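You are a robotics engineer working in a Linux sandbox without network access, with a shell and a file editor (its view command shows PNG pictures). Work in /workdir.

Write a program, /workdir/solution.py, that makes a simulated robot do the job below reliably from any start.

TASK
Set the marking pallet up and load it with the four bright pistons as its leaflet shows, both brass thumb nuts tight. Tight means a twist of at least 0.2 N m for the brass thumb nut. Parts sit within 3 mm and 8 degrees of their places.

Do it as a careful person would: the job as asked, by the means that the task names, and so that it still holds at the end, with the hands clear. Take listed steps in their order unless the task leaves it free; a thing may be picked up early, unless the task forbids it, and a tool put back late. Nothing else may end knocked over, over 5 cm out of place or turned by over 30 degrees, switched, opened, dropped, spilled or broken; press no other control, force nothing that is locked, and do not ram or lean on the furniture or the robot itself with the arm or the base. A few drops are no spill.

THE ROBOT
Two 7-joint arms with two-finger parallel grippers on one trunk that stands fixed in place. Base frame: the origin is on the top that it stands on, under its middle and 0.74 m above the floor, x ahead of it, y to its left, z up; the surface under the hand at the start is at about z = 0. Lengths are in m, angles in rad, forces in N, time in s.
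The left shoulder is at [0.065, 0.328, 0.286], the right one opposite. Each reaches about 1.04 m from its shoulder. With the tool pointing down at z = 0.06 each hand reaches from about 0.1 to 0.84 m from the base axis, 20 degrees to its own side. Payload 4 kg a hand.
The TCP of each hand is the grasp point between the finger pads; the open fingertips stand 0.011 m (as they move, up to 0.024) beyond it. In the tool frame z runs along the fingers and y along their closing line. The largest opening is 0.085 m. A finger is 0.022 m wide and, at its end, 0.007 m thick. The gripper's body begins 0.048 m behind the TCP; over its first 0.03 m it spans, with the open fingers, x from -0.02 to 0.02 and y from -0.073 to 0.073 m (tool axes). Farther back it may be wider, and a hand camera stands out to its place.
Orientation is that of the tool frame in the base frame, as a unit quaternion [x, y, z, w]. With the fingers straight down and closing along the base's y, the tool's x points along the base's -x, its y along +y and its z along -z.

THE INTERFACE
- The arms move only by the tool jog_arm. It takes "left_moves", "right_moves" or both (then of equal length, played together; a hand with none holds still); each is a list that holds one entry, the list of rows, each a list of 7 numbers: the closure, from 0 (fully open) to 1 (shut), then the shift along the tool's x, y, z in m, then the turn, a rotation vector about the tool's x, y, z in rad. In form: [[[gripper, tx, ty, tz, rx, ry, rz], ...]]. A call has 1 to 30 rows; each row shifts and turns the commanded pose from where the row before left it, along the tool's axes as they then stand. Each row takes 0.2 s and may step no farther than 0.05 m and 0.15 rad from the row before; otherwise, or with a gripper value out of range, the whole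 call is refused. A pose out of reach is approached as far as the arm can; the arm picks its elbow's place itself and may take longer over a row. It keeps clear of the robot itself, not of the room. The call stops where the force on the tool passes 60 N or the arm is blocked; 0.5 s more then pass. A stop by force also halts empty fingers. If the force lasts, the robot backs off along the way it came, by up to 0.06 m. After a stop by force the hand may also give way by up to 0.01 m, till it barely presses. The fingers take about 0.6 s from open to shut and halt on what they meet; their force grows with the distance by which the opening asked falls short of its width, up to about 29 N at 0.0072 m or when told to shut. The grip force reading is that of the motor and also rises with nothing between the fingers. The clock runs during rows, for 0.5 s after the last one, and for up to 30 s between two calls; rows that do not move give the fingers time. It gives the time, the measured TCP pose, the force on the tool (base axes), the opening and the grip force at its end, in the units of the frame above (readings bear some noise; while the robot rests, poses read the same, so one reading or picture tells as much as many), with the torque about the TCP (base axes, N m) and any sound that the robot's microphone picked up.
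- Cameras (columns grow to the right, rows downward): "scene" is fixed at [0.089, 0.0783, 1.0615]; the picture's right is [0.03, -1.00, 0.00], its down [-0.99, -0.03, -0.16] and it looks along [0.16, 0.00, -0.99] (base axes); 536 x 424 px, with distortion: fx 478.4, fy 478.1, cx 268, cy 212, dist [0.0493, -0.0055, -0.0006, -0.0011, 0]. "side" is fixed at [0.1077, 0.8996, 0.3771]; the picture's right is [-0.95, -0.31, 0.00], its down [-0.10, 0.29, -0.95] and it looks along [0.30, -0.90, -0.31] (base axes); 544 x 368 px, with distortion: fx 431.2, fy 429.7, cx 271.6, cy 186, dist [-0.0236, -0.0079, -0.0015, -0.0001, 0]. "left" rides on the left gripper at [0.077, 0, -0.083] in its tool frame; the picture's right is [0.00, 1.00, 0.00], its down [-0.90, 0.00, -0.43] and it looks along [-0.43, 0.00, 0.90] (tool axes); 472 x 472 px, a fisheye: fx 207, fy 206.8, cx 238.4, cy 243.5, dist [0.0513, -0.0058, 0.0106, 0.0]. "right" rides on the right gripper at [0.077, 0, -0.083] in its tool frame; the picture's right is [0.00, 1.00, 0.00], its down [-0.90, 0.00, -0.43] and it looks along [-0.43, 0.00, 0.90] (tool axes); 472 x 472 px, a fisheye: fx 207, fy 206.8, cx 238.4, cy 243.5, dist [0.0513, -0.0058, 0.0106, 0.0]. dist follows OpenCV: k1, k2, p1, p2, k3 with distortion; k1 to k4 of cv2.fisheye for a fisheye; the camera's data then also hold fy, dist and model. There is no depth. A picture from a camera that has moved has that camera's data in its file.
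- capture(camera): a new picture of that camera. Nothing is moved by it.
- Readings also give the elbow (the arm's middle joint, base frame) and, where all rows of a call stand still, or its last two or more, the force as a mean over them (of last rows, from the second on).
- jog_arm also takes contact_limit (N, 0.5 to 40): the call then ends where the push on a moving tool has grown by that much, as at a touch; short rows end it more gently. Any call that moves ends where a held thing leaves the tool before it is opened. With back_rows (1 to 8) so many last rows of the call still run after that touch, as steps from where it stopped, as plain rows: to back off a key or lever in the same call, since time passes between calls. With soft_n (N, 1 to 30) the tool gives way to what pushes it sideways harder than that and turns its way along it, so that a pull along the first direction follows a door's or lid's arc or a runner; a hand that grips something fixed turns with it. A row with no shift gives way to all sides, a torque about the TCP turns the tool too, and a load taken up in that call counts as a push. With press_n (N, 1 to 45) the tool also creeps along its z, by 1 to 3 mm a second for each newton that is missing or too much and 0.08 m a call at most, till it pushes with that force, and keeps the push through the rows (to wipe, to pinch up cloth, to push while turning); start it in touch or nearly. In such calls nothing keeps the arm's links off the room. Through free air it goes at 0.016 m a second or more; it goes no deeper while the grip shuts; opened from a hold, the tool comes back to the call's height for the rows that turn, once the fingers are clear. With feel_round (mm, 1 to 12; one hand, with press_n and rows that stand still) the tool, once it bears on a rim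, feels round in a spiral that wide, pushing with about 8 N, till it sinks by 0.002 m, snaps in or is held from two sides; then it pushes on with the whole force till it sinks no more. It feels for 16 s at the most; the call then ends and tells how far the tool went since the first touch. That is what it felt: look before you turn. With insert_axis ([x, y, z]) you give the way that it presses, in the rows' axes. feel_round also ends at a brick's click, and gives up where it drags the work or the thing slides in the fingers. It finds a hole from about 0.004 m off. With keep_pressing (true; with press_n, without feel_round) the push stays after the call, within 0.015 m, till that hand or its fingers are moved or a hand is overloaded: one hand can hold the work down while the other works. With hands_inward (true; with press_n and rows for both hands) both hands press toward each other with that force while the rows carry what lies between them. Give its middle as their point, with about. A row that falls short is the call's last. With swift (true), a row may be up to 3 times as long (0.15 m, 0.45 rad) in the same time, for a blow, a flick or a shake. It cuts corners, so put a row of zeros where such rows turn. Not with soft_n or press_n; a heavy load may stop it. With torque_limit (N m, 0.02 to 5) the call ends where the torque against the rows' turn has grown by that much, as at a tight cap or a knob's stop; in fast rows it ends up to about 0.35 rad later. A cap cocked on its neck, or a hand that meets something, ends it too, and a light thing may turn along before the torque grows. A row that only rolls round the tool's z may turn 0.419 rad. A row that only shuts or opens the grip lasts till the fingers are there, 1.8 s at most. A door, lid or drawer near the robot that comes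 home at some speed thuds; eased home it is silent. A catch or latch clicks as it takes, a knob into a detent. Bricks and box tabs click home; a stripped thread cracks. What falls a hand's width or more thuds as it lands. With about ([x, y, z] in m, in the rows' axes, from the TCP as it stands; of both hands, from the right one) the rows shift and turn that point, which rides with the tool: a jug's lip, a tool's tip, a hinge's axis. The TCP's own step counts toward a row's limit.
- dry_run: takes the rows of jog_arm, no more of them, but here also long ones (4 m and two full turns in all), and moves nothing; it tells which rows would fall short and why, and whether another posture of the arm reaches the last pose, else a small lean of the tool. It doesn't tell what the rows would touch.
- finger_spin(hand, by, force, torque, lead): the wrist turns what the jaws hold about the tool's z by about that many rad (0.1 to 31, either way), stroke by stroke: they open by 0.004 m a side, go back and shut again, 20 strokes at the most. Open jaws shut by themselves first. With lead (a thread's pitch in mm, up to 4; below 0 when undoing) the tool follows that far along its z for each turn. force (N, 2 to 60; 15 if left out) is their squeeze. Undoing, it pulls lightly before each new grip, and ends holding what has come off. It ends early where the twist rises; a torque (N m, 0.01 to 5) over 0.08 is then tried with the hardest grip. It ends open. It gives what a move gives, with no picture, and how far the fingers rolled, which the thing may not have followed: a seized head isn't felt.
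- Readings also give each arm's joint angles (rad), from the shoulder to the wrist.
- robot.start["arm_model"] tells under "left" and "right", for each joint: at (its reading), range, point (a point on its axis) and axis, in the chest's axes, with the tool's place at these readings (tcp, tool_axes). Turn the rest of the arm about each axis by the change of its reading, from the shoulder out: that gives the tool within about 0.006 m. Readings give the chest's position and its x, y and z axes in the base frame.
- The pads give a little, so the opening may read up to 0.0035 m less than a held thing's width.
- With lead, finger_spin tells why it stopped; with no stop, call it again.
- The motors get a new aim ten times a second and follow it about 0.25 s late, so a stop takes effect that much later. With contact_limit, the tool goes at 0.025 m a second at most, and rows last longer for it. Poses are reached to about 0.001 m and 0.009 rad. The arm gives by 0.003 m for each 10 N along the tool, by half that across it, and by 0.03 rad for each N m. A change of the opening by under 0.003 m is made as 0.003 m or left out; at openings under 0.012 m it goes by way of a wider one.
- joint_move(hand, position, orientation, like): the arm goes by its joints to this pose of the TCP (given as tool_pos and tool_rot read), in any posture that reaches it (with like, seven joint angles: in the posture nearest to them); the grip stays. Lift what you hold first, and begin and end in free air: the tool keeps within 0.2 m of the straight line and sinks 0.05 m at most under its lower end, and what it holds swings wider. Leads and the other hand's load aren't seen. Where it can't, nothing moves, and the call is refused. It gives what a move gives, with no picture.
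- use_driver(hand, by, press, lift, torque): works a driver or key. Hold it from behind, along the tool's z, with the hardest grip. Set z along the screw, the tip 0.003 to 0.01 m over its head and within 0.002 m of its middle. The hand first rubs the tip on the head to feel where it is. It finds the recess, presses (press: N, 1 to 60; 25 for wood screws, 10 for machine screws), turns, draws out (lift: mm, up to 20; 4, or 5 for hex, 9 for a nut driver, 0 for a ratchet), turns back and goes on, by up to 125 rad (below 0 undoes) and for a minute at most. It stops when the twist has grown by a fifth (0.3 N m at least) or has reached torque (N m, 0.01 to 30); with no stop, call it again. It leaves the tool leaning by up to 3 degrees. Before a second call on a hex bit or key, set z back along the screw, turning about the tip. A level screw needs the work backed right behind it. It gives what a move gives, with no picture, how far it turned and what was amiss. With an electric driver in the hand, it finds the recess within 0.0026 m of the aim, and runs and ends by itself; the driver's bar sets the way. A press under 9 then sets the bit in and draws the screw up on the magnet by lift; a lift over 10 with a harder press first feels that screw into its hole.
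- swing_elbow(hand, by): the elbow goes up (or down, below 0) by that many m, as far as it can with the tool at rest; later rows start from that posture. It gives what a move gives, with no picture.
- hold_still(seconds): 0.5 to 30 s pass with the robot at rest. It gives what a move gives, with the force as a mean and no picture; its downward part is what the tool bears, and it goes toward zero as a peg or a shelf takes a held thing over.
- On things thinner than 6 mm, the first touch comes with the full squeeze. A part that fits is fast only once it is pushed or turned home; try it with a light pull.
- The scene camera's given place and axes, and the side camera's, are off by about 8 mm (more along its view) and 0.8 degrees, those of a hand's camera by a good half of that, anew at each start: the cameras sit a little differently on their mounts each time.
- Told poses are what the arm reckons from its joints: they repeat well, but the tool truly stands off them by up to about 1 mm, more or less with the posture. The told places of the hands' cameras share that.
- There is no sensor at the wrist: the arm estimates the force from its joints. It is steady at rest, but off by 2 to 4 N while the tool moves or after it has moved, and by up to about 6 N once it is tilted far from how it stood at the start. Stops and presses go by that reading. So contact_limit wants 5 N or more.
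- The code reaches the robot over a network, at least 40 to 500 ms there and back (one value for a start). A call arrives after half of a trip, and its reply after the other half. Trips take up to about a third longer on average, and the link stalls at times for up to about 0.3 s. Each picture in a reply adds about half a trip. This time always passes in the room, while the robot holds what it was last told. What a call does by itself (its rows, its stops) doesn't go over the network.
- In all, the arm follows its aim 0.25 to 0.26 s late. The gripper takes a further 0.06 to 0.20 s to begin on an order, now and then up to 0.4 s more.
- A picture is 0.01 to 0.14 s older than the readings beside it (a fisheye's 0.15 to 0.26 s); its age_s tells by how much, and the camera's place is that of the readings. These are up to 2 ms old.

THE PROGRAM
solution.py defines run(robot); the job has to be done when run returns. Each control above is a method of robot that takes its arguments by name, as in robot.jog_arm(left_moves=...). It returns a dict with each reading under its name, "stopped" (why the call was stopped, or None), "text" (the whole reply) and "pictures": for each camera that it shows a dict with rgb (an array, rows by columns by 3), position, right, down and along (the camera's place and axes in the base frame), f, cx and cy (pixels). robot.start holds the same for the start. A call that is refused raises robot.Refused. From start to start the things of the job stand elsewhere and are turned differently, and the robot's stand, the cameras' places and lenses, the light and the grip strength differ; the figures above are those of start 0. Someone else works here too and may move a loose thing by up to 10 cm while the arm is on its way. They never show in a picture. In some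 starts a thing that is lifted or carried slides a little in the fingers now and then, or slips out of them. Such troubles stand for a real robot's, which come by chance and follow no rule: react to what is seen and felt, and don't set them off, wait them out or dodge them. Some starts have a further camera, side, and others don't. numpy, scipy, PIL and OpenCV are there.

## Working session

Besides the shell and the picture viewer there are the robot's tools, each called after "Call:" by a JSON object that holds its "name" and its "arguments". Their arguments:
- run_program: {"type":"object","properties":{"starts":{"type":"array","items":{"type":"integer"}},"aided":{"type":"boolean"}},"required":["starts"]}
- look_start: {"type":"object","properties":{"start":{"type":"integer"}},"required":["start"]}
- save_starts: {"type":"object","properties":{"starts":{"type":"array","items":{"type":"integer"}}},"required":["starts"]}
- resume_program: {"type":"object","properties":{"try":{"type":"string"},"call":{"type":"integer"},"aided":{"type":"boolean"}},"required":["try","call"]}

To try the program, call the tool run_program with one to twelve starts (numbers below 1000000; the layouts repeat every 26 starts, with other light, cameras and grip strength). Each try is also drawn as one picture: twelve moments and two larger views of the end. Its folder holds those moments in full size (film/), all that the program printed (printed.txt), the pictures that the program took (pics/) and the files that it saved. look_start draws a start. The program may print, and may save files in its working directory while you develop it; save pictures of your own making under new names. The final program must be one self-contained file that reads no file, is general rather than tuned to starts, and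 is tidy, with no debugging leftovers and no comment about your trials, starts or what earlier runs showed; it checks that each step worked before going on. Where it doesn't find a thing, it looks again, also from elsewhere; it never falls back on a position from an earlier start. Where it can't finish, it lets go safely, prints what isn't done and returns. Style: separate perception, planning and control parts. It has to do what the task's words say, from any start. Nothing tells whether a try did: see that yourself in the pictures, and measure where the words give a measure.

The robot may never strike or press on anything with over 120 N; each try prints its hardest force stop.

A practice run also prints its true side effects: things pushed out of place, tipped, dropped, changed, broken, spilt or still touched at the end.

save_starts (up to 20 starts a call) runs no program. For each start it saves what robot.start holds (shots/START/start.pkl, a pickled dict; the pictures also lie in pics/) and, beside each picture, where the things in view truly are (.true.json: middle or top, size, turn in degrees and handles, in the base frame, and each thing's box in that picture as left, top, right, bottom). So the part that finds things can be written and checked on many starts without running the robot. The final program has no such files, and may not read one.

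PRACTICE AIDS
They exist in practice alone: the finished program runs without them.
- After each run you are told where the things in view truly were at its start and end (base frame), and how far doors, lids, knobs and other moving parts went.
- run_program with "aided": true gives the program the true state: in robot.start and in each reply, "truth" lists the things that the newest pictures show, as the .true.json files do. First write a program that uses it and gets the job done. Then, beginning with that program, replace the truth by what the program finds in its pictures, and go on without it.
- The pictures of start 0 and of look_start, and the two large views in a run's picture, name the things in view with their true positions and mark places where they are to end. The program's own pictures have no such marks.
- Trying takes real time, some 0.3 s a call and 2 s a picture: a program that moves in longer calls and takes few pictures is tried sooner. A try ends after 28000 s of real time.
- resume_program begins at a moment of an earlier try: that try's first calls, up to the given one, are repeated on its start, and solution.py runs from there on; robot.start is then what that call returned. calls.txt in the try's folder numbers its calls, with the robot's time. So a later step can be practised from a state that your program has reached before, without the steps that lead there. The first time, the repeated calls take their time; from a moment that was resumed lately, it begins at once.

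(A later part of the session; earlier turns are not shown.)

```bash
cd /workdir && cat src/60_space.py src/65_planner.py
```

```text
# ======================================================================================
# Planning: free space, postures and routes
# ======================================================================================

SWIVELS = np.radians([0, -15, 15, -30, 30, -50, 50, -75, 75])
LEVERS = np.array([0.7, 0.7, 0.45, 0.55, 0.25, 0.33, 0.1])
LINK_RADII = np.array([0.066] * 4 + [0.06] * 5 + [0.05] * 2)
RAISED = np.array([0, 0.1, 0, 1.15, 0, 1.75, 0])
ROUTE_MARGIN, SIGHT = 0.014, 0.03


@functools.lru_cache(maxsize=None)
def hand_balls(opening, grain):
    """The hand as balls, from the fingertips back; a fine grain also marks the tips' corners."""
    hand = hand_solid(opening)
    corners = [(x * PAD_WIDTH / 2, y * (opening / 2 + out), fingertip(opening), 0)
               for x in (-1, 1) for y in (-1, 1) for out in (0, 0.007)]
    body = np.vstack([hand.balls(grain), camera_mounts().balls(0.014), corners])
    return body[np.argsort(-body[:, 2])]


def travel(a, b):
    """About how far the arm's farthest points go between two postures."""
    return norm((a - b) * LEVERS)


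class Space:
    """What one arm has to keep clear of, and the postures and routes that do."""

    def __init__(self, chain, solid):
        self.chain, self.solid = chain, solid

    def hand_room(self, tools, body):
        """The clearance of balls that ride on the tool, for each of its poses."""
        room = np.full(tools.shape[:-2], SIGHT)
        for chunk in np.array_split(body, -(-len(body) // 48)):
            points = apply(tools, chunk[:, :3])
            near = self.solid.around(points, chunk[:, 3].max() + SIGHT)
            room = np.minimum(room, (near.distance(points) - chunk[:, 3]).min(axis=-1))
        return room

    def arm_room(self, q, body):
        """The clearance of the links from the room, and of the hand from the upper arm."""
        shoulder, elbow, wrist, tool = (v[..., None, :] if v.shape[-1] == 3 else v for v in self.chain.joints(q))
        back = apply(tool, [-0.17 * Z])
        points = np.concatenate([a + np.array(shares)[:, None] * (b - a) for a, b, shares in (
            (shoulder, elbow, (0.45, 0.63, 0.82, 1)), (elbow, wrist, (0.2, 0.4, 0.6, 0.8, 1)),
            (wrist, back, (0.5, 1)))], axis=-2)
        room = (self.solid.around(points, 0.1).distance(points) - LINK_RADII).min(axis=-1)
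        hand, upper = apply(tool, body[:, :3]) - shoulder, elbow - shoulder
        share = np.clip(np.sum(hand * upper, axis=-1) / self.chain.upper ** 2, 0, 1)
        own = norm(hand - share[..., None] * upper) - body[:, 3] - LINK_RADII[0]
        return np.minimum(room, own.min(axis=-1))

    def room(self, q, body):
        return np.minimum(self.arm_room(q, body), self.hand_room(self.chain.tool(q), body))

    def postures(self, tools, *onward):
        """For each pose the easiest posture and its cost, and those at poses that follow from it."""
        body = hand_balls(0.04, 0.02)
        found = np.zeros((1 + len(onward), len(tools), 7))
        costs = np.full(len(tools), np.inf)
        reach = norm(tools[:, :3, 3] - self.chain.hand * tools[:, :3, 2] - self.chain.shoulder)
        possible = (reach > 0.235) & (reach < self.chain.upper + self.chain.fore - 0.004)
        for swivel in SWIVELS:
            todo = np.nonzero(possible & (costs > swivel ** 2 + 0.25))[0]
            if not len(todo):
                break
            q, good = self.chain.solve(tools[todo], swivel)
            chain = [q]
            for goals in onward:
                there, miss = self.chain.refine(q, goals[todo], 4)
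                good &= (miss < MM) & (np.abs(there - q).max(axis=-1) < 1.0)
                chain.append(there)
            chain = np.array(chain)
            slack = self.chain.slack(chain).min(axis=0)
            room = self.arm_room(chain, body).min(axis=0)
            cost = (swivel ** 2 + np.sum(ramp(slack, 0.25, 0.0) ** 2, axis=-1)
                    + ramp(chain[..., 3].min(axis=0), 0.6, 0.1) + ramp(room, SIGHT, 0.0))
            better = good & (slack.min(axis=-1) > 0.04) & (room > 0.004) & (cost < costs[todo])
            costs[todo[better]], found[:, todo[better]] = cost[better], chain[:, better]
        return costs, *found

    def route(self, start, goal, body):
        """Postures between which straight moves of the joints are free, or None."""
        ends = np.array([start, goal])
        end_room = self.room(ends, body)

        def is_free(q):
            away = np.stack([travel(q, end) for end in ends], axis=-1)
            return self.room(q, body) > np.minimum(ROUTE_MARGIN, (end_room - 2 * MM + 0.05 * away).min(axis=-1))

        nodes, verdicts = ends, {}
        for vias in self.detours(ends):
            vias = vias[(self.chain.slack(vias).min(axis=-1) > 0.05) & is_free(vias)]
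            nodes = np.vstack([nodes, vias[:40]])
            lengths = travel(nodes[:, None], nodes) + 0.05
            for edge, free in verdicts.items():
                lengths[edge] = lengths[edge[::-1]] = lengths[edge] if free else np.inf
            for _ in range(80):
                reached, previous = dijkstra(lengths, indices=1, return_predecessors=True)
                if np.isinf(reached[0]):
                    break
                path = [0]
                while path[-1] != 1:
                    path.append(int(previous[path[-1]]))
                for edge in zip(path, path[1:]):
                    if edge not in verdicts:
                        a, b = nodes[list(edge)]
                        steps = np.linspace(a, b, 3 + int(np.abs(a - b) @ LEVERS / 0.025))
                        verdicts[edge] = verdicts[edge[::-1]] = is_free(steps).all()
                    if not verdicts[edge]:
                        lengths[edge] = lengths[edge[::-1]] = np.inf
                        break
                else:
                    return nodes[path[1:]]
        return None

    def detours(self, ends):
        """Ever wilder postures to pass through: the straight way lifted, then drawn in, then any."""
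        line = np.linspace(*ends, 5)
        tools = self.chain.tool(line)
        yield np.vstack([self.chain.refine(line, shifted(tools, lift * Z))[0] for lift in (0.03, 0.07, 0.13, 0.22)])
        yield np.vstack([line + share * (RAISED - line) * [0, 1, 1, 1, 1, 1, 0] for share in (0.4, 0.7, 1)])
        chance = np.random.default_rng(0)
        for spread in (0.25, 0.5, 0.8, 1.1):
            yield ends[0] + chance.random((120, 1)) * (ends[1] - ends[0]) + chance.normal(0, spread, (120, 7))
# ======================================================================================
# Planning: grasps and viewpoints
# ======================================================================================

YAWS = np.radians(np.arange(0, 360, 15))
PITCHES = (0, 8, 15, 22, 30, 40, 50, 60, 72, 90)
CARRY_HEIGHT, HOVER = 0.12, 0.07
PLAY, LEAST_ROOM = 0.009, 0.0012


@functools.lru_cache(maxsize=None)
def grasps_of(kind):
    """Poses of the tool in a part's axes that close along its y, with their costs, the best first."""
    half, low, high = np.array(kind.face) * MM
    across = np.linspace(-1, 1, 9) * min(half, 0.45 * PAD_WIDTH)
    face, below = (np.stack(np.broadcast_arrays(across[:, None], 0, heights), axis=-1).reshape(-1, 3)
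                   for heights in (np.linspace(low, high, 12), low - np.linspace(0.6, 8, 6) * MM))
    tip, found = fingertip(kind.width), []
    for pitch in sorted({sign * pitch for pitch in PITCHES for sign in (-1, 1)}):
        matrix = turn(Y, math.radians(pitch)) @ TOOL_DOWN
        options = []
        for aside, depth in itertools.product((0, -3.5, 3.5, -7, 7), np.arange(0, 14, 0.5)):
            grasp = pose((low + high) / 2 * Z - matrix @ [aside * MM, 0, tip - depth * MM], matrix)
            on_face, too_low = ((np.abs(p[:, 0]) < PAD_WIDTH / 2) & (p[:, 2] < tip)
                                for p in (apply(inverse(grasp), points) for points in (face, below)))
            if on_face.mean() > 0.42 and not too_low.any():
                cost = (pitch / 25) ** 2 + 2.5 * (1 - on_face.mean()) + 0.012 * aside ** 2 - 0.002 * depth
                options.append((cost, aside, depth, grasp))
        chosen = []
        for option in sorted(options, key=lambda o: o[0]):
            if all(option[1] != other[1] or abs(option[2] - other[2]) > 1.9 for other in chosen):
                chosen.append(option)
        own = Space(None, kind.model.solid)
        found += [(cost, grasp) for cost, _, _, grasp in chosen
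                  if own.hand_room(grasp, hand_balls(kind.width + PLAY, 0)) > LEAST_ROOM]
    return sorted(found, key=lambda option: option[0])


def approaches(part):
    """Turns of a grasp about the part's axis, skews that the fingers take out as they shut, and costs."""
    kind, frame = part.kind, part.frame
    yaws, rolls = YAWS if kind.is_round else YAWS[::12], [0.0]
    if kind.is_round and tilt_of(frame) > 0.2:
        yaws = yaws + math.atan2(frame[2, 1], frame[2, 0])
    elif not kind.symmetry:
        yaws = yaws - yaw_of(frame)
    elif kind.leans and kind.falls and apply(frame, kind.model.hull)[:, 2].min() < 5 * MM:
        rolls = np.radians([0, -7, 7, -14, 14])
    yaws, rolls = (v.ravel() for v in np.meshgrid(yaws, rolls))
    pivot = pose(np.mean(kind.face[1:]) * MM * Z)
    bore_hidden = np.abs(np.cos(yaws)) * (kind.is_round and kind.symmetry > 0)
    return (pose(matrix=turn(Z, yaws)), pivot @ pose(matrix=turn(X, rolls)) @ inverse(pivot),
            1.5 * bore_hidden + 50 * rolls ** 2)


def squared(kind, hold):
    """How a part sits in the tool's axes once the pads have turned and centred it."""
    across = hold[1, :3] * ([1, 1, 0] if kind.is_round else Y)
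    centre = apply(hold, np.mean(kind.face[1:]) * MM * Z)
    return shifted(turned(hold, swing(hold[:3, :3] @ unit(across), Y), centre), -centre[1] * Y)


def can_spin(hold):
    """Whether a nut that is held like this turns nearly about its own axis as the wrist rolls."""
    return hold[2, 2] < -math.cos(math.radians(9)) and norm(apply(hold, 0.012 * Z)[:2]) < 0.003


def least_lift(kind):
    return max(kind.entry + 0.008, 0.03)


def carry_lift(kind, frame):
    """How far a part in this pose has to rise to be carried."""
    return max(CARRY_HEIGHT - apply(frame, kind.model.hull)[:, 2].min(), 0.04)


@dataclass
class Target:
    """The poses in which a part may be put: at one of its places, or on the bench to be gripped anew."""

    frames: np.ndarray
    goal: np.ndarray = None


def place_target(kind, pallet, goal):
    yaws = np.arange(kind.symmetry) * 2 * np.pi / kind.symmetry if kind.symmetry else YAWS
    return Target(pallet @ goal @ pose(matrix=turn(Z, yaws)), goal)


def bench_target(kind, spot, matrix):
    height = -(kind.model.hull @ matrix[2]).min()
    turns = turn(Z, YAWS) @ matrix
    return Target(pose(spot + height * Z - turns @ kind.model.middle * [1, 1, 0], turns))


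@dataclass
class Station:
    """A pose of the tool at a part, the posture from which it gets there, and the part in the tool's axes."""

    tool: np.ndarray
    entry: np.ndarray
    cost: float
    target: Target
    hold: np.ndarray


class Planner:
    """Chooses how one arm takes, puts and views things."""

    def __init__(self, chain, solid, posture):
        self.space, self.posture = Space(chain, solid), posture

    def stations(self, kind, tools, entries, *onward):
        """Costs of working at these poses, and the postures at their entries."""
        costs, postures = np.full(len(tools), np.inf), np.zeros((len(tools), 7))
        body = hand_balls(kind.width + PLAY, 0)
        todo = np.nonzero(apply(tools, body[body[:, 3] > 0.01, :3])[..., 2].min(axis=-1) > 0.01)[0]
        room = self.space.hand_room(tools[todo], body) if len(todo) else np.zeros(0)
        todo, room = todo[room > LEAST_ROOM], room[room > LEAST_ROOM]
        if len(todo):
            cost, _, postures[todo], *_ = self.space.postures(*(poses[todo] for poses in (tools, entries, *onward)))
            free = np.min([self.space.hand_room(poses[todo], hand_balls(kind.width + PLAY, 0.012))
                           for poses in (entries, *onward)], axis=0)
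            costs[todo] = np.where(free > 0, cost + ramp(room, 0.008, 0) + ramp(free, SIGHT, 0), np.inf)
        return costs, postures

    def picks(self, kind, tools):
        return self.stations(kind, tools, tools @ pose(-HOVER * Z), shifted(tools, least_lift(kind) * Z))

    def drops(self, kind, frame, tools):
        return self.stations(kind, tools, shifted(tools, carry_lift(kind, frame) * Z))

    def placing(self, kind, hold, targets):
        """The best way to put a part, held in this pose of the tool's axes, at one of some targets."""
        best = None
        for target in targets:
            tools = target.frames @ inverse(hold)
            costs, postures = self.drops(kind, target.frames[0], tools)
            costs += 0.5 * travel(postures, self.posture)
            i = np.argmin(costs)
            if costs[i] < (best.cost if best else np.inf):
                best = Station(tools[i], postures[i], costs[i], target, hold)
        return best

    def picking(self, part, targets, shunned=(), limit=np.inf):
        """The best way to take a part so that it can then be put at one of some targets."""
        kind, best = part.kind, None
        spins, skews, extra = approaches(part)
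        for grasp_cost, grasp in grasps_of(kind) if targets else ():
            if grasp_cost + 0.3 > limit:
                break
            tools = part.frame @ skews @ spins @ grasp
            costs, postures = self.picks(kind, tools)
            costs += grasp_cost + extra + 0.3 * travel(postures, self.posture) + 3 * tools[:, 2, 1] ** 2
            for tool in shunned:
                costs += [3.0 * (gap(tool, other)[0] < 0.02 and gap(tool, other)[1] < 0.4) for other in tools]
            for target in targets:
                if kind is NUT and target.goal is not None and not can_spin(inverse(grasp)):
                    continue
                usable = [i for i in np.argsort(costs)[:48 // len(target.frames)] if costs[i] < limit]
                if not usable:
                    break
                ends = target.frames @ spins[usable, None] @ grasp
                end_costs, end_postures = self.drops(kind, target.frames[0], ends.reshape(-1, 4, 4))
                totals = (costs[usable, None] + end_costs.reshape(ends.shape[:2])
                          + 0.3 * travel(postures[usable, None], end_postures.reshape(*ends.shape[:2], 7)))
                i = usable[np.argmin(totals.min(axis=1))]
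                if totals.min() < limit:
                    limit = totals.min()
                    best = Station(tools[i], postures[i], limit, target, inverse(spins[i] @ grasp))
        return best

    def widest_opening(self, kind, tool):
        """How far the fingers can be opened round a part without meeting its neighbours."""
        for play in (0.026, 0.02, 0.014):
            if self.space.hand_room(tool, hand_balls(kind.width + play, 0)) > 0.004:
                return kind.width + play
        return kind.width + PLAY

    def vantage(self, point, distance, yaw=None, pitch=0.0, bearing=(0.0, 0.0)):
        """A posture that shows a point, near a wished yaw and pitch of the tool and at a bearing in its x and y."""
        yaws, pitches, scales = (v.ravel() for v in np.meshgrid(
            YAWS, np.radians([0, -15, 15, -30, 30, -45, 45]), [1, 1.3]))
        matrices = turn(Z, yaws) @ turn(Y, pitches) @ TOOL_DOWN
        eyes = point - matrices @ unit([*np.tan(bearing), 1]) * (distance * scales)[:, None]
        tools = pose(eyes - matrices @ HAND_CAMERA, matrices)
        wishes = 6 * (pitches - pitch) ** 2 + 3 * (scales - 1) + (0 if yaw is None else 2 * wrap(yaws - yaw) ** 2)
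        wishes += 20 * np.maximum(0, self.space.chain.shoulder[0] + 0.08 - tools[:, 0, 3])
        wishes[self.space.hand_room(tools, hand_balls(FULL_OPENING, 0.014)) < ROUTE_MARGIN] = np.inf
        order = [i for i in np.argsort(wishes) if np.isfinite(wishes[i])
                 and self.space.solid.entry(eyes[i], point) > 1 - 0.07 / distance]
        for chunk in np.array_split(order, len(order) // 48 + 1):
            if len(chunk):
                costs, postures = self.space.postures(tools[chunk])
                costs += wishes[chunk] + 0.8 * travel(postures, self.posture)
                if np.isfinite(costs.min()):
                    return postures[np.argmin(costs)]
        return None


def rest_posture(chain, solid):
    """A posture that holds an arm high and out to its own side."""
    bearings = math.copysign(1, chain.shoulder[1]) * np.radians([50, 35, 65, 20, 0])
    postures = (RAISED + [(bearing, lean, 0, 0, 0, 0, 0) for lean in (0, 0.2) for bearing in bearings]) * chain.sense
    room = Space(chain, solid).room(postures, hand_balls(FULL_OPENING, 0.014))
    return postures[np.argmax(np.minimum(room, 0.025))]


def spare_spots(scene, part, chains):
    """Free places on the bench, within easy reach, where a part can be stood to be gripped anew."""
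    cells = scene.ground.bare_spots()
    things = scene.obstacles(part)[1:]
    room = np.minimum(things.distance(cells + 0.01 * Z), things.distance(cells + 0.1 * Z) - 0.03)
    reach = np.min([np.abs(norm((cells - chain.shoulder)[:, :2]) - 0.45) for chain in chains], axis=0)
    girth = norm(part.kind.model.hull[:, :2]).max()
    costs = 40 * np.maximum(0, girth + 0.045 - room) + 30 * reach ** 2 + norm(cells - scene.pallet[:3, 3])
    costs[room < girth + 0.008] = np.inf
    spots = []
    while len(spots) < 4 and np.isfinite(costs.min(initial=np.inf)):
        cell = cells[np.argmin(costs)]
        spots.append(cell)
        costs[norm(cells - cell) < 0.1] = np.inf
    return spots
```

```bash
cd /workdir && cat src/70_arm.py src/75_scout.py
```

```text
# ======================================================================================
# Control: the arms
# ======================================================================================

LEG = 1.1


class Trouble(Exception):
    """A step did not go as planned; it may go better when tried again."""


class Stuck(Exception):
    """A step failed in a way that trying again would not mend."""


class Arm:
    """One arm's readings and moves, and what it holds."""

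    def __init__(self, rig, side, start):
        self.rig, self.side = rig, side
        self.chain = Chain(start["arm_model"][side], start["chest position"])
        self.read(start)
        self.aim, self.closure = self.tool, 0.0
        self.mount = self.rest = self.kind = self.hold = None

    def read(self, reply):
        turn_now = Rotation.from_quat(reply[self.side + "_tool_rot"]).as_matrix()
        self.tool = pose(reply[self.side + "_tool_pos"], turn_now)
        self.posture = np.array(reply[self.side + "_joint angles"], float)
        self.force = np.array(reply[self.side + "_ft_force"], float)
        self.torque = np.array(reply[self.side + "_torque"], float)
        self.opening = float(reply[self.side + "_opening"])

    def solid(self, posture=None):
        if posture is None:
            return arm_solid(self.chain, self.posture) + (hand_solid(self.opening) + camera_mounts()).moved(self.tool)
        hand = hand_solid(FULL_OPENING) + camera_mounts()
        return arm_solid(self.chain, posture) + hand.moved(self.chain.tool(posture))

    def load(self):
        return self.kind.model.solid.moved(self.hold) if self.kind else Solid()

    def balls(self):
        return np.vstack([hand_balls(round(self.opening, 3), 0.012), self.load().balls(0.008)])

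    def has_lost_load(self):
        return self.kind is not None and self.opening < min(self.kind.width - 0.004, 0.6 * self.kind.width + 0.01)

    def play(self, rows, **options):
        """Plays rows of shifts and turns; gives why they were stopped, if they were."""
        for first in range(0, len(rows), 30):
            moves = [[[self.closure, *map(float, row)] for row in rows[first:first + 30]]]
            reply = self.rig.call("jog_arm", **{self.side + "_moves": moves}, **options)
            if reply["stopped"] or "commanded pose" in reply["text"] or "press_n" in options:
                self.aim = self.tool
                return reply["stopped"] or "the pose was not reached"
        return None

    def jog(self, goal, step=0.03, spin=0.12, pause=0, **options):
        """Goes straight to a pose; gives why it was stopped, if it was."""
        distance, angle = gap(self.aim, goal)
        way = between(self.aim, goal, np.linspace(0, 1, 2 + int(max(distance / step, angle / spin))))
        rows = [(*move[:3, 3], *rotvec(move[:3, :3])) for move in inverse(way[:-1]) @ way[1:]]
        start, self.aim = self.aim, goal
        stopped = self.play(rows + [np.zeros(6)] * pause, **options)
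        if stopped and "row's line" in stopped and distance > MM:
            self.aim = between(start, goal, (self.tool - start)[:3, 3] @ (goal - start)[:3, 3] / distance ** 2)
        return stopped

    def rise(self, height, **options):
        stopped = self.jog(shifted(self.aim, height * Z), **options)
        if height > 0.02 and gap(self.aim, self.tool)[0] > 1.4 * MM:
            self.aim = self.tool
        return stopped

    def set_opening(self, opening):
        self.closure = float(np.clip(1 - opening / FULL_OPENING, 0, 1))
        self.play([np.zeros(6)])

    def follow(self, route):
        """Goes by the joints from posture to posture; tells whether it got there."""
        for posture in route:
            legs = 1 + int(np.abs(posture - self.posture)[:6].max() / LEG)
            for leg in np.linspace(self.posture, posture, legs + 1)[1:]:
                tool = self.chain.tool(leg)
                try:
                    reply = self.rig.call(
                        "joint_move", hand=self.side, position=tool[:3, 3].tolist(), like=leg.tolist(),
                        orientation=Rotation.from_matrix(tool[:3, :3]).as_quat().tolist())
                except Trouble:
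                    return False
                self.aim = self.tool if reply["stopped"] else tool
                if reply["stopped"] or travel(self.posture, leg) > 0.12:
                    return False
        return True

    def feel_for_hole(self, force, radius):
        """Presses the held part straight down and feels round till it sinks."""
        self.play([np.zeros(6)] * 2, press_n=force, feel_round=radius / MM, insert_axis=(-self.tool[2, :3]).tolist())

    def spin(self, angle, torque, pitch):
        """Screws what lies between the fingers on; tells whether it came to a stop."""
        reply = self.rig.call("finger_spin", hand=self.side, by=angle, force=15, torque=torque, lead=pitch)
        self.aim, self.closure = self.tool, 1 - self.opening / FULL_OPENING
        return "twist" in reply["text"] or bool(reply["stopped"])

    def make_room_to_roll(self, angle):
        """Rolls the open hand back if its last joint is too near its limit to roll on by an angle."""
        if self.posture[6] + angle > self.chain.high[6] - 0.1:
            self.jog(self.aim @ flat_pose(0, 0, 0, -angle))


class Rig:
    """The robot: passes calls on, keeps the arms' readings and takes pictures."""

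    def __init__(self, robot):
        self.robot = robot
        self.arms = [Arm(self, side, robot.start) for side in ("left", "right")]
        self.stand = stand_solid([arm.chain for arm in self.arms])

    def call(self, name, **arguments):
        try:
            reply = getattr(self.robot, name)(**arguments)
        except self.robot.Refused as refusal:
            raise Trouble(f"the robot refused {name}: {refusal}") from refusal
        for arm in self.arms:
            arm.read(reply)
        return reply

    def other(self, arm):
        return next(other for other in self.arms if other is not arm)

    def view(self, picture):
        body = self.stand + joined(arm.solid() for arm in self.arms)
        return View(picture, body[body.distances(np.array(picture["position"], float)) > 0.012])

    def capture(self, camera):
        return self.view(self.robot.capture(camera=camera)["pictures"][camera])

    def look(self, arm):
        view = self.capture(arm.side)
        if arm.mount is not None:
            view.frame, view.trust = view.told @ arm.mount, 1
        return view
# ======================================================================================
# Control: getting about and looking
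# ======================================================================================

CALIBRATION_VIEWS = ((0.36, 0, 0, (0, 0)), (0.25, -70, 0, (0, 22)), (0.19, -150, 0, (-12, 0)),
                     (0.25, 0, -15, (10, 0)), (0.25, 70, 0, (0, -22)))


class Scout:
    """Takes the arms through free space, and keeps the scene up to date from their cameras."""

    def __init__(self, robot):
        self.rig, self.scene = Rig(robot), Scene()
        self.cameras = list(robot.start["pictures"])
        self.first_views = [self.rig.view(picture) for picture in robot.start["pictures"].values()]
        self.arm = None

    def planner(self, arm, but=None):
        other = self.rig.other(arm)
        solid = self.scene.obstacles(but) + self.rig.stand + other.solid(other.rest)
        return Planner(arm.chain, solid, arm.posture)

    def reach(self, arm, posture):
        """Takes an arm to a posture by a free route; tells whether it got there."""
        for _ in range(3):
            solid = self.scene.obstacles() + self.rig.stand + self.rig.other(arm).solid()
            route = Space(arm.chain, solid).route(arm.posture, posture, arm.balls())
            if route is not None and arm.follow(route):
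                return True
            self.check_load(arm)
            if arm.tool[2, 3] < 2 * CARRY_HEIGHT:
                arm.rise(0.03, step=0.005, contact_limit=12)
            elif route is None:
                break
        return False

    def go(self, arm, posture):
        if not self.reach(arm, posture):
            raise Trouble("found no way for the arm")
        self.check_load(arm)

    def check_load(self, arm):
        if arm.has_lost_load():
            name, arm.kind = arm.kind.name, None
            self.scene.expect_change(arm.tool[:3, 3])
            raise Trouble(f"the {name} slipped out of the fingers")

    def park(self, arm):
        if travel(arm.posture, arm.rest) > 0.1:
            self.go(arm, arm.rest)

    def employ(self, arm):
        """Clears the way for one arm, and measures its camera if that is still to do."""
        self.park(self.rig.other(arm))
        if arm.mount is None:
            self.calibrate(arm)
        self.arm = arm

    def view_from(self, arm, point, distance, **wishes):
        """A picture of a point, or None if the arm can't get where it would show it."""
        posture = self.planner(arm).vantage(point, distance, **wishes)
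        if posture is None or not self.reach(arm, posture):
            return None
        arm.set_opening(FULL_OPENING)
        return self.rig.look(arm)

    def look_at(self, point, distance, **wishes):
        view = self.view_from(self.arm, point, distance, **wishes)
        if view:
            self.scene.update(view)
        return view

    def pallet_views(self, arm, layout, offset=0.0):
        """Pictures of the pallet from distances, yaws, pitches and bearings; yaw 0 faces away from the arm."""
        centre = self.scene.pallet[:3, 3]
        outward = centre - arm.chain.shoulder
        facing = math.atan2(outward[1], outward[0]) + offset
        views = [self.view_from(arm, centre, distance, yaw=facing + math.radians(yaw),
                                pitch=math.radians(pitch), bearing=np.radians(bearing))
                 for distance, yaw, pitch, bearing in layout]
        return [view for view in views if view]

    def calibrate(self, arm):
        """Measures a hand's camera on the pallet, and the pallet with it."""
        scene = self.scene
        for offset in (0.0, 0.5, -0.5):
            views = self.pallet_views(arm, CALIBRATION_VIEWS, offset)
            if len(views) < 3:
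                continue
            pallet = scene.pallet if scene.views else levelled(find_pallet(views[0]).frame)
            mount, fit = calibrate([(view, view.blockers + scene.solids()) for view in views], pallet)
            if fit.support > 0.7:
                break
        else:
            raise Trouble(f"the {arm.side} hand's camera could not be measured")
        arm.mount = mount
        scene.set_pallet(fit.frame)
        for view in views:
            view.trust = 1
        if not scene.views:
            scene.read_layout(self.first_views + views)
        for view in views:
            scene.update(view)

    def find_layout(self):
        """Finds the pallet; where the arms may hide it, they are drawn up and aside for another look."""
        self.scene.read_layout(self.first_views)
        for _ in range(2):
            if self.scene.pallet is None:
                for arm in self.rig.arms:
                    arm.jog(shifted(arm.aim, [0, math.copysign(0.1, arm.chain.shoulder[1]), 0.04]), contact_limit=12)
                self.first_views = [self.rig.capture(camera) for camera in self.cameras]
                self.scene.read_layout(self.first_views)
        if self.scene.pallet is None:
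            raise Trouble("found no pallet")

    def survey(self):
        """Finds the pallet, the kit board and all the parts."""
        scene = self.scene
        self.find_layout()
        for arm in self.rig.arms:
            arm.rest = rest_posture(arm.chain, scene.obstacles() + self.rig.stand)
        self.employ(min(self.rig.arms, key=lambda arm: -arm.chain.shoulder[1] * scene.middle()[1]))
        if scene.kit is not None:
            for along in (0.1, -0.06):
                self.look_at(scene.kit[:3, 3] + along * X, 0.26)
        self.search(STEPS, scene.middle())

    def search(self, kinds, near):
        """Looks over the bench, from a point outward, till none of these kinds is missing or all is seen."""
        scene, spots = self.scene, self.scene.ground.spots
        wanted = (scene.obstacles()[1:].distance(spots + 0.03 * Z) > 0) & (self.rig.stand.distance(spots) > 0.01)
        wanted &= (spots[..., 1] < scene.bench_end) & (spots[..., 1] > scene.bench_end - 0.9)
        while any(scene.missing(kind) for kind in kinds):
            spot = scene.ground.next_search(wanted, near)
            if spot is None:
                return
            self.look_at(spot, 0.27)

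    def inspect(self):
        """Looks at the pallet from two sides, and checks that what was seated still is."""
        views = self.pallet_views(self.arm, ((0.24, -60, 0, (0, 0)), (0.24, 100, 0, (0, 0))))
        for view in views:
            self.scene.follow_pallet(view)
        self.scene.check_seated(views)
        for view in views:
            self.scene.update(view)
```

```bash
cd /workdir && cat src/80_handler.py src/90_job.py; cat build.py; cat dev/hooks.py
```

```text
# ======================================================================================
# Control: taking and putting parts
# ======================================================================================


class Handler:
    """Takes parts and puts them down, and checks each move by sight and by feel."""

    def __init__(self, scout):
        self.scout, self.rig, self.scene = scout, scout.rig, scout.scene
        self.shunned = []

    # ---- where a part can go ----

    def place_targets(self, part):
        """The open places for a part on which no other part lies."""
        kind, strays = part.kind, joined(other.solid for other in self.scene.strays() if other is not part)
        targets = [place_target(kind, self.scene.pallet, goal) for goal in self.scene.open_goals(kind)]
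        return [t for t in targets if strays.distance(apply(t.frames[0], kind.model.hull)).min() > 0]

    def bench_targets(self, part, matrix):
        spots = spare_spots(self.scene, part, [arm.chain for arm in self.rig.arms])
        return [bench_target(part.kind, spot, matrix) for spot in spots]

    def best_way(self, part, targets, known=None):
        """The arm and the grasp that bring a part to one of some targets; changing arms costs extra."""
        best, limit = None, np.inf
        for arm in sorted(self.rig.arms, key=lambda arm: arm is not self.scout.arm):
            station = self.scout.planner(arm, known or part).picking(part, targets, self.shunned, limit)
            if station:
                best, limit = (arm, station, targets), station.cost - 3
        return best

    def choose(self, part):
        """How to take a part: to its place if that can be, else to a spot where it can be gripped anew."""
        kind = part.kind
        places_open = self.place_targets(part) if kind is self.scene.next_kind() else []
        way = self.best_way(part, places_open)
        if not way:
            stands = self.bench_targets(part, np.eye(3))
            useful = [t for t in stands if self.best_way(Part(kind, t.frames[0], STEADY), places_open, part)]
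            way = self.best_way(part, useful or stands)
        if not way and tilt_of(part.frame) > 0.7:
            way = self.best_way(part, self.bench_targets(part, part.frame[:3, :3]))
        if not way:
            raise Trouble(f"found no way to grip the {kind.name}")
        return way

    # ---- taking ----

    def track(self, arm, part, planned, station):
        """Looks at a part again, and gives the station's pose moved along with it."""
        kind = planned.kind
        self.scene.update(self.rig.look(arm), part)
        if part.goal is not None:
            raise Trouble(f"the {kind.name} is in its place already")
        distance, angle = kind.mismatch(part.frame, planned.frame)
        if part not in self.scene.parts or part.kind is not kind or distance > 0.007 or angle > 0.3:
            self.scene.expect_change(planned.middle)
            raise Trouble(f"the {kind.name} is not where it was seen")
        return kind.twin(part.frame, planned.frame, kind.is_round) @ inverse(planned.frame) @ station.tool

    def grip(self, arm, part, planned, station, tool):
        """Brings the fingers round a part and shuts them."""
        kind = part.kind
        stopped = arm.jog(tool, step=0.005, pause=1, contact_limit=9)
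        if stopped and gap(arm.tool, tool)[0] > 0.003:
            raise Trouble(f"the fingers met something on their way to the {kind.name}")
        tool = self.track(arm, part, planned, station)
        if gap(tool, arm.aim)[0] > MM or gap(tool, arm.aim)[1] > 0.03:
            arm.jog(tool, step=0.003, contact_limit=9)
        hold = squared(kind, inverse(arm.tool) @ part.frame)
        arm.set_opening(0)
        if abs(arm.opening - kind.width) > 0.004:
            part.since = len(self.scene.views)
            arm.set_opening(max(arm.opening, kind.width) + PLAY)
            raise Trouble(f"the fingers did not shut on the {kind.name}")
        self.scene.parts.remove(part)
        arm.kind, arm.hold = kind, hold

    def take(self, part):
        """Takes a part and lifts it; gives the targets at which it can be put."""
        planned = copy.copy(part)
        arm, station, targets = self.choose(part)
        self.scout.employ(arm)
        self.shunned.append(station.tool)
        self.scout.go(arm, station.entry)
        arm.set_opening(self.scout.planner(arm, part).widest_opening(part.kind, station.tool))
        tool = self.track(arm, part, planned, station)
        hover = tool @ pose(-HOVER * Z)
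        arm.jog(hover)
        try:
            self.grip(arm, part, planned, station, tool)
        except Trouble:
            arm.jog(hover)
            raise
        self.shunned.clear()
        lift = max(least_lift(arm.kind), carry_lift(arm.kind, part.frame))
        if arm.chain.refine(arm.posture, shifted(arm.aim, (lift + 0.02) * Z), 8)[1] > MM:
            lift = least_lift(arm.kind)
        arm.rise(lift, step=0.015)
        self.scout.check_load(arm)
        return targets

    # ---- putting ----

    def measure_hold(self, arm):
        """Looks at the held part and the pallet in one picture."""
        self.scout.check_load(arm)
        view = self.rig.look(arm)
        fit = self.scene.find_held(view, arm.kind, arm.tool, arm.hold)
        if fit.support > 0.4:
            arm.hold = fit.frame
        view.blockers += arm.load().moved(arm.tool).grown(MM)
        self.scene.follow_pallet(view)
        return view

    def seat_pose(self, arm, station):
        """The tool's pose that has the held part at its target."""
        frame = station.tool @ station.hold
        if station.target.goal is not None:
            frame = arm.kind.twin(self.scene.pallet @ station.target.goal, frame)
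        return frame @ inverse(arm.hold)

    def lower(self, arm, seat, into_hole=True):
        """Lets the held part down, feeling for the way in where it catches; tells whether it got there."""
        for attempt in range(3):
            if attempt:
                arm.feel_for_hole(10, 0.003)
            arm.rise(seat[2, 3] - 0.002 - arm.aim[2, 3], step=0.003, contact_limit=arm.kind.push)
            self.scout.check_load(arm)
            if arm.tool[2, 3] - seat[2, 3] < 0.002 or not into_hole:
                return True
        return False

    def insert(self, arm, station):
        """Lines the held part up over its target by sight and lets it down; tells whether it got there."""
        kind, goal = arm.kind, station.target.goal
        entry = 0.0 if goal is None else kind.entry
        seat = self.seat_pose(arm, station)
        arm.jog(shifted(seat, (arm.aim[2, 3] - seat[2, 3]) * Z))
        arm.jog(shifted(seat, (entry + 0.007) * Z), step=0.005, pause=1, contact_limit=12)
        view = self.measure_hold(arm)
        seat = mouth = self.seat_pose(arm, station)
        if gap(arm.tool, shifted(seat, (entry + 0.007) * Z))[0] > 0.012:
            return False
        if goal is None:
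            return self.lower(arm, shifted(seat, -0.004 * Z), False)
        if kind is PIN:
            point = apply(self.scene.pallet, goal[:3, 3])
            mouth = shifted(seat, (self.scene.tab_hole(view, point) - point) * [1, 1, 0])
        arm.jog(shifted(mouth, (entry + 0.002) * Z))
        if kind is PIN:
            if not self.lower(arm, shifted(mouth, (entry - 0.0025) * Z)):
                return False
            arm.jog(shifted(arm.aim, (seat - mouth)[:3, 3]))
        return self.lower(arm, shifted(seat, (kind is NUT) * (THREAD_DEPTH + 0.001) * Z))

    def bring(self, arm, targets):
        """Carries the held part to one of some targets; gives the station if it's ready to be let go there."""
        for _ in range(3):
            planner = self.scout.planner(arm)
            station = planner.placing(arm.kind, arm.hold, targets)
            if station is None or not self.scout.reach(arm, station.entry):
                return None
            arm.play([np.zeros(6)])
            self.measure_hold(arm)
            seat = self.seat_pose(arm, station)
            targets = [t if t.goal is None else place_target(arm.kind, self.scene.pallet, t.goal) for t in targets]
            if gap(seat, station.tool)[0] > 0.02 or gap(seat, station.tool)[1] > 0.2:
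                continue
            height = arm.aim[2, 3]
            if self.insert(arm, station):
                return station
            arm.rise(max(0.0, height - arm.aim[2, 3]), step=0.012)
        return None

    def let_go(self, arm, station, fast=False):
        """Opens the fingers, draws them away and, unless it was felt to be fast, looks whether the part is home."""
        kind, goal, frame = arm.kind, station.target.goal, arm.tool @ arm.hold
        if goal is not None:
            frame = kind.twin(self.scene.pallet @ goal, frame, kind.symmetry == 1)
        arm.kind = None
        arm.set_opening(max(arm.opening, kind.width + PLAY))
        arm.rise(0.05, step=0.012, pause=1)
        view = self.rig.look(arm)
        part = self.scene.find_seated(view, kind, frame)
        self.scene.parts.append(part)
        if fast:
            part.goal = goal
        else:
            self.scene.claim_goal(part)
        if part.goal is None:
            self.scene.update(view, part)
            self.scene.expect_change(frame[:3, 3])
        else:
            self.scene.follow_pallet(view)
        arm.rise(max(0.0, arm.chain.tool(station.entry)[2, 3] - arm.aim[2, 3]))

    def put(self, targets):
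        """Puts the held part at one of some targets, or failing that on the bench."""
        arm = self.scout.arm
        station = self.bring(arm, targets)
        if station is None:
            self.put_aside(arm)
        elif arm.kind is not NUT or station.target.goal is None:
            self.let_go(arm, station)
        else:
            self.let_go(arm, station, self.screw_on(arm, station))
            if any(norm((nut.frame - station.target.frames[0])[:2, 3]) < 0.005 for nut in self.scene.loose(NUT)):
                raise Stuck("a thumb nut does not get tight")

    def put_aside(self, arm):
        """Puts the held part on the bench, upright or as it hangs, or at the last right where it is."""
        kind, frame = arm.kind, arm.tool @ arm.hold
        for matrix in (np.eye(3), frame[:3, :3]):
            station = self.bring(arm, self.bench_targets(Part(kind, frame, LEANING), matrix))
            if station:
                break
        else:
            arm.rise(-apply(arm.tool, arm.balls()[:, :3])[:, 2].min(), step=0.004, contact_limit=8)
            station = Station(arm.tool, arm.posture, 0.0, Target(None), arm.hold)
        self.let_go(arm, station)

    # ---- the thumb nuts ----

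    def felt_twist(self, arm):
        """Turns a nut a little with the hardest grip; its twist is what the wrist loses on letting go."""
        arm.set_opening(0)
        arm.jog(arm.aim @ flat_pose(0, 0, 0, 0.1))
        gripped = arm.torque[2]
        arm.set_opening(NUT.width + PLAY)
        return gripped - arm.torque[2]

    def screw_on(self, arm, station):
        """Spins the nut down its stud and tightens it; tells whether it is felt to be tight."""
        seat = self.seat_pose(arm, station)
        for _ in range(7):
            if arm.spin(25, 1.6 * TIGHT, THREAD_PITCH) and arm.tool[2, 3] - seat[2, 3] < 0.005:
                arm.make_room_to_roll(0.9)
                twists = []
                while len(twists) < 8 and max(twists, default=0) < 1.25 * TIGHT:
                    twists.append(self.felt_twist(arm))
                if max(twists) > TIGHT:
                    return True
        return False
# ======================================================================================
# Control: the job
# ======================================================================================


class Job:
    """Works through the leaflet's steps in their order."""

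    def __init__(self, robot):
        self.scout = Scout(robot)
        self.handler, self.scene = Handler(self.scout), self.scout.scene
        self.inspected = None

    def find(self, kind):
        """The loose parts of a kind, the surest first; looks round where something may have changed."""
        scene, scout = self.scene, self.scout
        changed, scene.changed = scene.changed, None
        if changed is not None and norm(changed[:2] - scene.pallet[:2, 3]) < 0.2:
            scout.inspect()
        if scene.missing(kind):
            scene.ground.searched[:] = False
            scout.search([kind], scene.middle() if changed is None else changed)
        return sorted(scene.loose(kind), key=lambda part: (not part.trusted, part not in scene.strays(), -part.score))

    def advance(self, kind):
        """Brings one more part of a kind to its place, or nearer to it."""
        parts = self.find(kind)
        if self.scene.next_kind() is not kind:
            return
        if not parts:
            raise Trouble(f"found no {kind.name}")
        self.handler.put(self.handler.take(parts[0]))

    def work(self):
        """Each step gets some spare tries; all is inspected before the mask hides it."""
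        tries = {kind: 5 + 2 * len(kind.goals) for kind in STEPS}
        while (kind := self.scene.next_kind()) and tries[kind]:
            tries[kind] -= 1
            try:
                if kind is MASK and not self.inspected:
                    self.inspected = True
                    self.scout.inspect()
                else:
                    self.advance(kind)
            except Trouble as trouble:
                print(trouble)
                self.free_hands()

    def free_hands(self):
        for arm in self.scout.rig.arms:
            if arm.kind:
                with contextlib.suppress(Trouble):
                    self.handler.put_aside(arm)

    def finish(self):
        """Lets go, takes the hands away and reports."""
        self.free_hands()
        for arm in self.scout.rig.arms:
            if arm.rest is not None:
                with contextlib.suppress(Trouble):
                    self.scout.park(arm)
        undone = [f"{len(goals)} x {kind.name}" for kind in STEPS if (goals := self.scene.open_goals(kind))]
        print("Not done: " + ", ".join(undone) if undone else "The pallet is set up and loaded; both nuts are tight.")


def run(robot):
    job = Job(robot)
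    try:
        job.scout.survey()
        job.work()
    except (Trouble, Stuck) as trouble:
        print(trouble)
    job.finish()
import glob,sys
def source(): return "\n\n".join(open(f).read() for f in sorted(glob.glob('/workdir/src/*.py')))
if __name__=='__main__':
    s=source(); a=sys.argv[1:]
    if a and a[0]=='dev':
        s+="\nRESUME = %r\n"%(a[1] if len(a)>1 and a[1]!='-' else None)+open('/workdir/dev/hooks.py').read()
        if len(a)>2: s+=open(a[2]).read()
    compile(s,'solution.py','exec'); open('/workdir/solution.py','w').write(s); print(len(s.split('\n')),'lines')


# ---------------- dev hooks ----------------
import pickle, time, sys, os, traceback
np.set_printoptions(precision=3, suppress=True, linewidth=220)
def show(F): return '(%.1f %.1f %.1f) yaw %.1f tilt %.1f' % (*(F[:3, 3] * 1000), np.degrees(yaw_of(F)), np.degrees(tilt_of(F)))
def rel(A, B):
    D = inverse(A) @ B
    return 'd %s r %s' % ((D[:3, 3] * 1000).round(1), np.degrees(rotvec(D[:3, :3])).round(1))
DEV = dict(n=0, job=None)
class Recorder:
    def __init__(s, robot):
        s._r, s.Refused, s.start = robot, robot.Refused, robot.start
        s.f = type(robot).__name__ != 'Fake'
        s.dump('start', {}, robot.start)
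    def dump(s, name, kw, r):
        if not s.f: return
        if isinstance(r, dict):
            r = dict(r); r['pictures'] = {c: {**p, 'rgb': int(np.asarray(p['rgb']).sum())} for c, p in r.get('pictures', {}).items()}
        with open('log_%02d.pkl' % (DEV['n'] // 150), 'ab') as f: pickle.dump((name, kw, r), f)
    def __getattr__(s, name):
        def call(**kw):
            DEV['n'] += 1
            try: r = getattr(s._r, name)(**kw)
            except s.Refused as e:
                s.dump(name, kw, str(e)); print('  #%d REFUSED' % DEV['n'], name, e); raise
            s.dump(name, kw, r)
            if name == 'capture': print('  #%d capture' % DEV['n']); return r
            side = kw.get('hand') or ('left' if 'left_moves' in kw else 'right')
            extra = ' | '.join(l.replace('the force on the tool changed by as much as was asked; the commanded pose now lies on the row\'s line, as far along as the tool got', 'TOUCH').replace(' (left hand)', '').replace('the left tool went since the first touch', 'went') for l in r['text'].split('\n') if not l.startswith(('time', 'left_', 'right_', 'chest', 'right joints', 'left joints')))
            opts = {k: v for k, v in kw.items() if k not in ('hand', 'position', 'orientation', 'like', 'left_moves', 'right_moves', 'insert_axis')}
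            p = np.array(r[side + '_tool_pos']) * 1000
            aim = [a for a in DEV['job'].scout.rig.arms if a.side == side][0].aim
            err = (p - aim[:3, 3] * 1000).round(1) if name == 'jog_arm' else ''
            print('  #%d %s %s %s %s e%s F%s op %.1f t %.0f %s' % (DEV['n'], side[0], name[:5], opts or '', p.round(1), err, np.array(r[side + '_ft_force']), r[side + '_opening'] * 1000, r['time'], extra))
            return r
        return call
def trace(cls, name, after=None, before=None):
    f = getattr(cls, name)
    def g(*a, **k):
        if before: before(*a, **k)
        t = time.process_time(); r = f(*a, **k)
        if after: after(r, time.process_time() - t, *a, **k)
        return r
    setattr(cls, name, g)
def ptxt(p): return '%s %s sc %.2f gr %.2f %s' % (p.kind.name, show(p.frame), p.score, p.grain * 1000, 'S' if p.spread is STEADY else 'L')
def before_update(sc, view, focus=None): DEV['parts'] = list(sc.parts); DEV['old'] = None if focus is None else focus.frame
def after_update(r, t, sc, view, focus=None):
    for p in sc.parts:
        if p not in DEV['parts']: print('     + ' + ptxt(p))
    for p in DEV['parts']:
        if p not in sc.parts: print('     - ' + ptxt(p))
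    if focus is not None: print('     focus', ptxt(focus), rel(DEV['old'], focus.frame))
    if t > 3: print('     update %.1f s' % t)
trace(Scene, 'update', after_update, before_update)
trace(Scene, 'find_held', lambda r, t, sc, v, k, tool, hold: print('     held sup %.2f n %d' % (r.support, r.counts[0]), 'shift', ((apply(r.frame, k.model.middle) - apply(hold, k.model.middle)) * 1000).round(1), 'rot', np.degrees(rotvec(r.frame[:3, :3] @ hold[:3, :3].T)).round(1)))
trace(Scene, 'fit_loaded_pallet', lambda r, t, sc, v, F, reaches: reaches and print('     pallet sup %.2f n %d' % (r.support, r.counts[0]), rel(sc.pallet, r.frame)))
trace(Handler, 'felt_twist', lambda r, t, *a: print('== TWIST %.3f' % r))
trace(Scout, 'inspect', None, lambda s: print('== INSPECT'))
trace(Scene, 'find_seated', lambda r, t, sc, v, k, F, *a: print('     seated', ptxt(r), 'vs release', rel(F, r.frame), 'vs goal', min((rel(sc.pallet @ g, k.twin(r.frame, sc.pallet @ g)) for g in k.goals if norm((sc.pallet @ g - r.frame)[:2, 3]) < .02), default='')))
trace(Scene, 'tab_hole', lambda r, t, sc, v, p: print('     tab hole off by', ((r - p) * 1000).round(1)))
trace(Handler, 'choose', lambda r, t, j, p: print('== PICK', ptxt(p), r[0].side, 'cost %.1f pitch %.0f' % (r[1].cost, 180 - np.degrees(tilt_of(r[1].hold))), 'goal' if r[1].target.goal is not None else 'STAGE', '%.1fs' % t))
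trace(Planner, 'placing', lambda r, t, *a: print('== PUT', None if r is None else '%s cost %.1f' % (show(r.tool @ r.hold), r.cost)))
trace(Scout, 'calibrate', lambda r, t, j, a: print('== mount', show(a.mount), 'pallet', show(j.scene.pallet)))
trace(Scout, 'survey', lambda r, t, j: print('== SURVEY\n' + '\n'.join('     ' + ptxt(p) for p in sorted(j.scene.parts, key=lambda p: p.kind.name))))
def save_state(j, kind):
    insp, j = j.inspected, j.scout
    if not j.rig.robot.f: return
    sc = j.scene
    st = dict(n=DEV['n'], start={k: v for k, v in DEV['start'].items() if k != 'pictures'}, arm=j.arm.side, ground={k: getattr(sc.ground, k).astype(bool) for k in ('bare', 'filled', 'searched')}, clutter=vars(sc.clutter),
              scene={k: getattr(sc, k) for k in ('pallet', 'kit', 'leaflets', 'bench_end', 'changed')}, inspected=insp,
              arms={a.side: dict(mount=a.mount, rest=a.rest, closure=a.closure, aim=a.aim) for a in j.rig.arms},
              parts=[(STEPS.index(p.kind), p.frame, p.spread is STEADY, p.score, p.grain, [i for i, g in enumerate(p.kind.goals) if g is p.goal]) for p in sc.parts])
    pickle.dump(st, open('state_%03d.pkl' % DEV['n'], 'wb')); print('== STATE', DEV['n'], kind.name)
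trace(Job, 'advance', None, save_state)
_run, _init = run, Job.__init__
def init(j, robot):
    _init(j, robot); DEV['job'] = j
Job.__init__ = init
def load_state(j):
    st, sc = DEV['state'], j.scene
    DEV['job'].inspected = st.get('inspected')
    vars(sc).update(st['scene']); vars(sc.ground).update(st['ground']); sc.ground.filled = sc.ground.filled.astype(int); sc.clutter = Solid(**st['clutter'])
    for a in j.rig.arms:
        vars(a).update(st['arms'][a.side])
        if a.side == st['arm']: j.arm = a
    for k, F, steady, score, grain, g in st['parts']:
        sc.parts.append(Part(STEPS[k], F, STEADY if steady else LEANING, score, 0, grain, STEPS[k].goals[g[0]] if g else None))
def run(robot):
    DEV['start'] = robot.start
    if RESUME:
        st = DEV['state'] = pickle.load(open(RESUME, 'rb')); DEV['n'] = st['n']
        robot.start.setdefault('arm_model', st['start']['arm_model']); robot.start.setdefault('pictures', {})
        Scout.survey = load_state
    t = time.time()
    try: _run(Recorder(robot))
    except Exception: print('CRASH'); traceback.print_exc(file=sys.stdout)
    print('real %.0f s cpu %.0f s calls %d' % (time.time() - t, time.process_time(), DEV['n']))
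```

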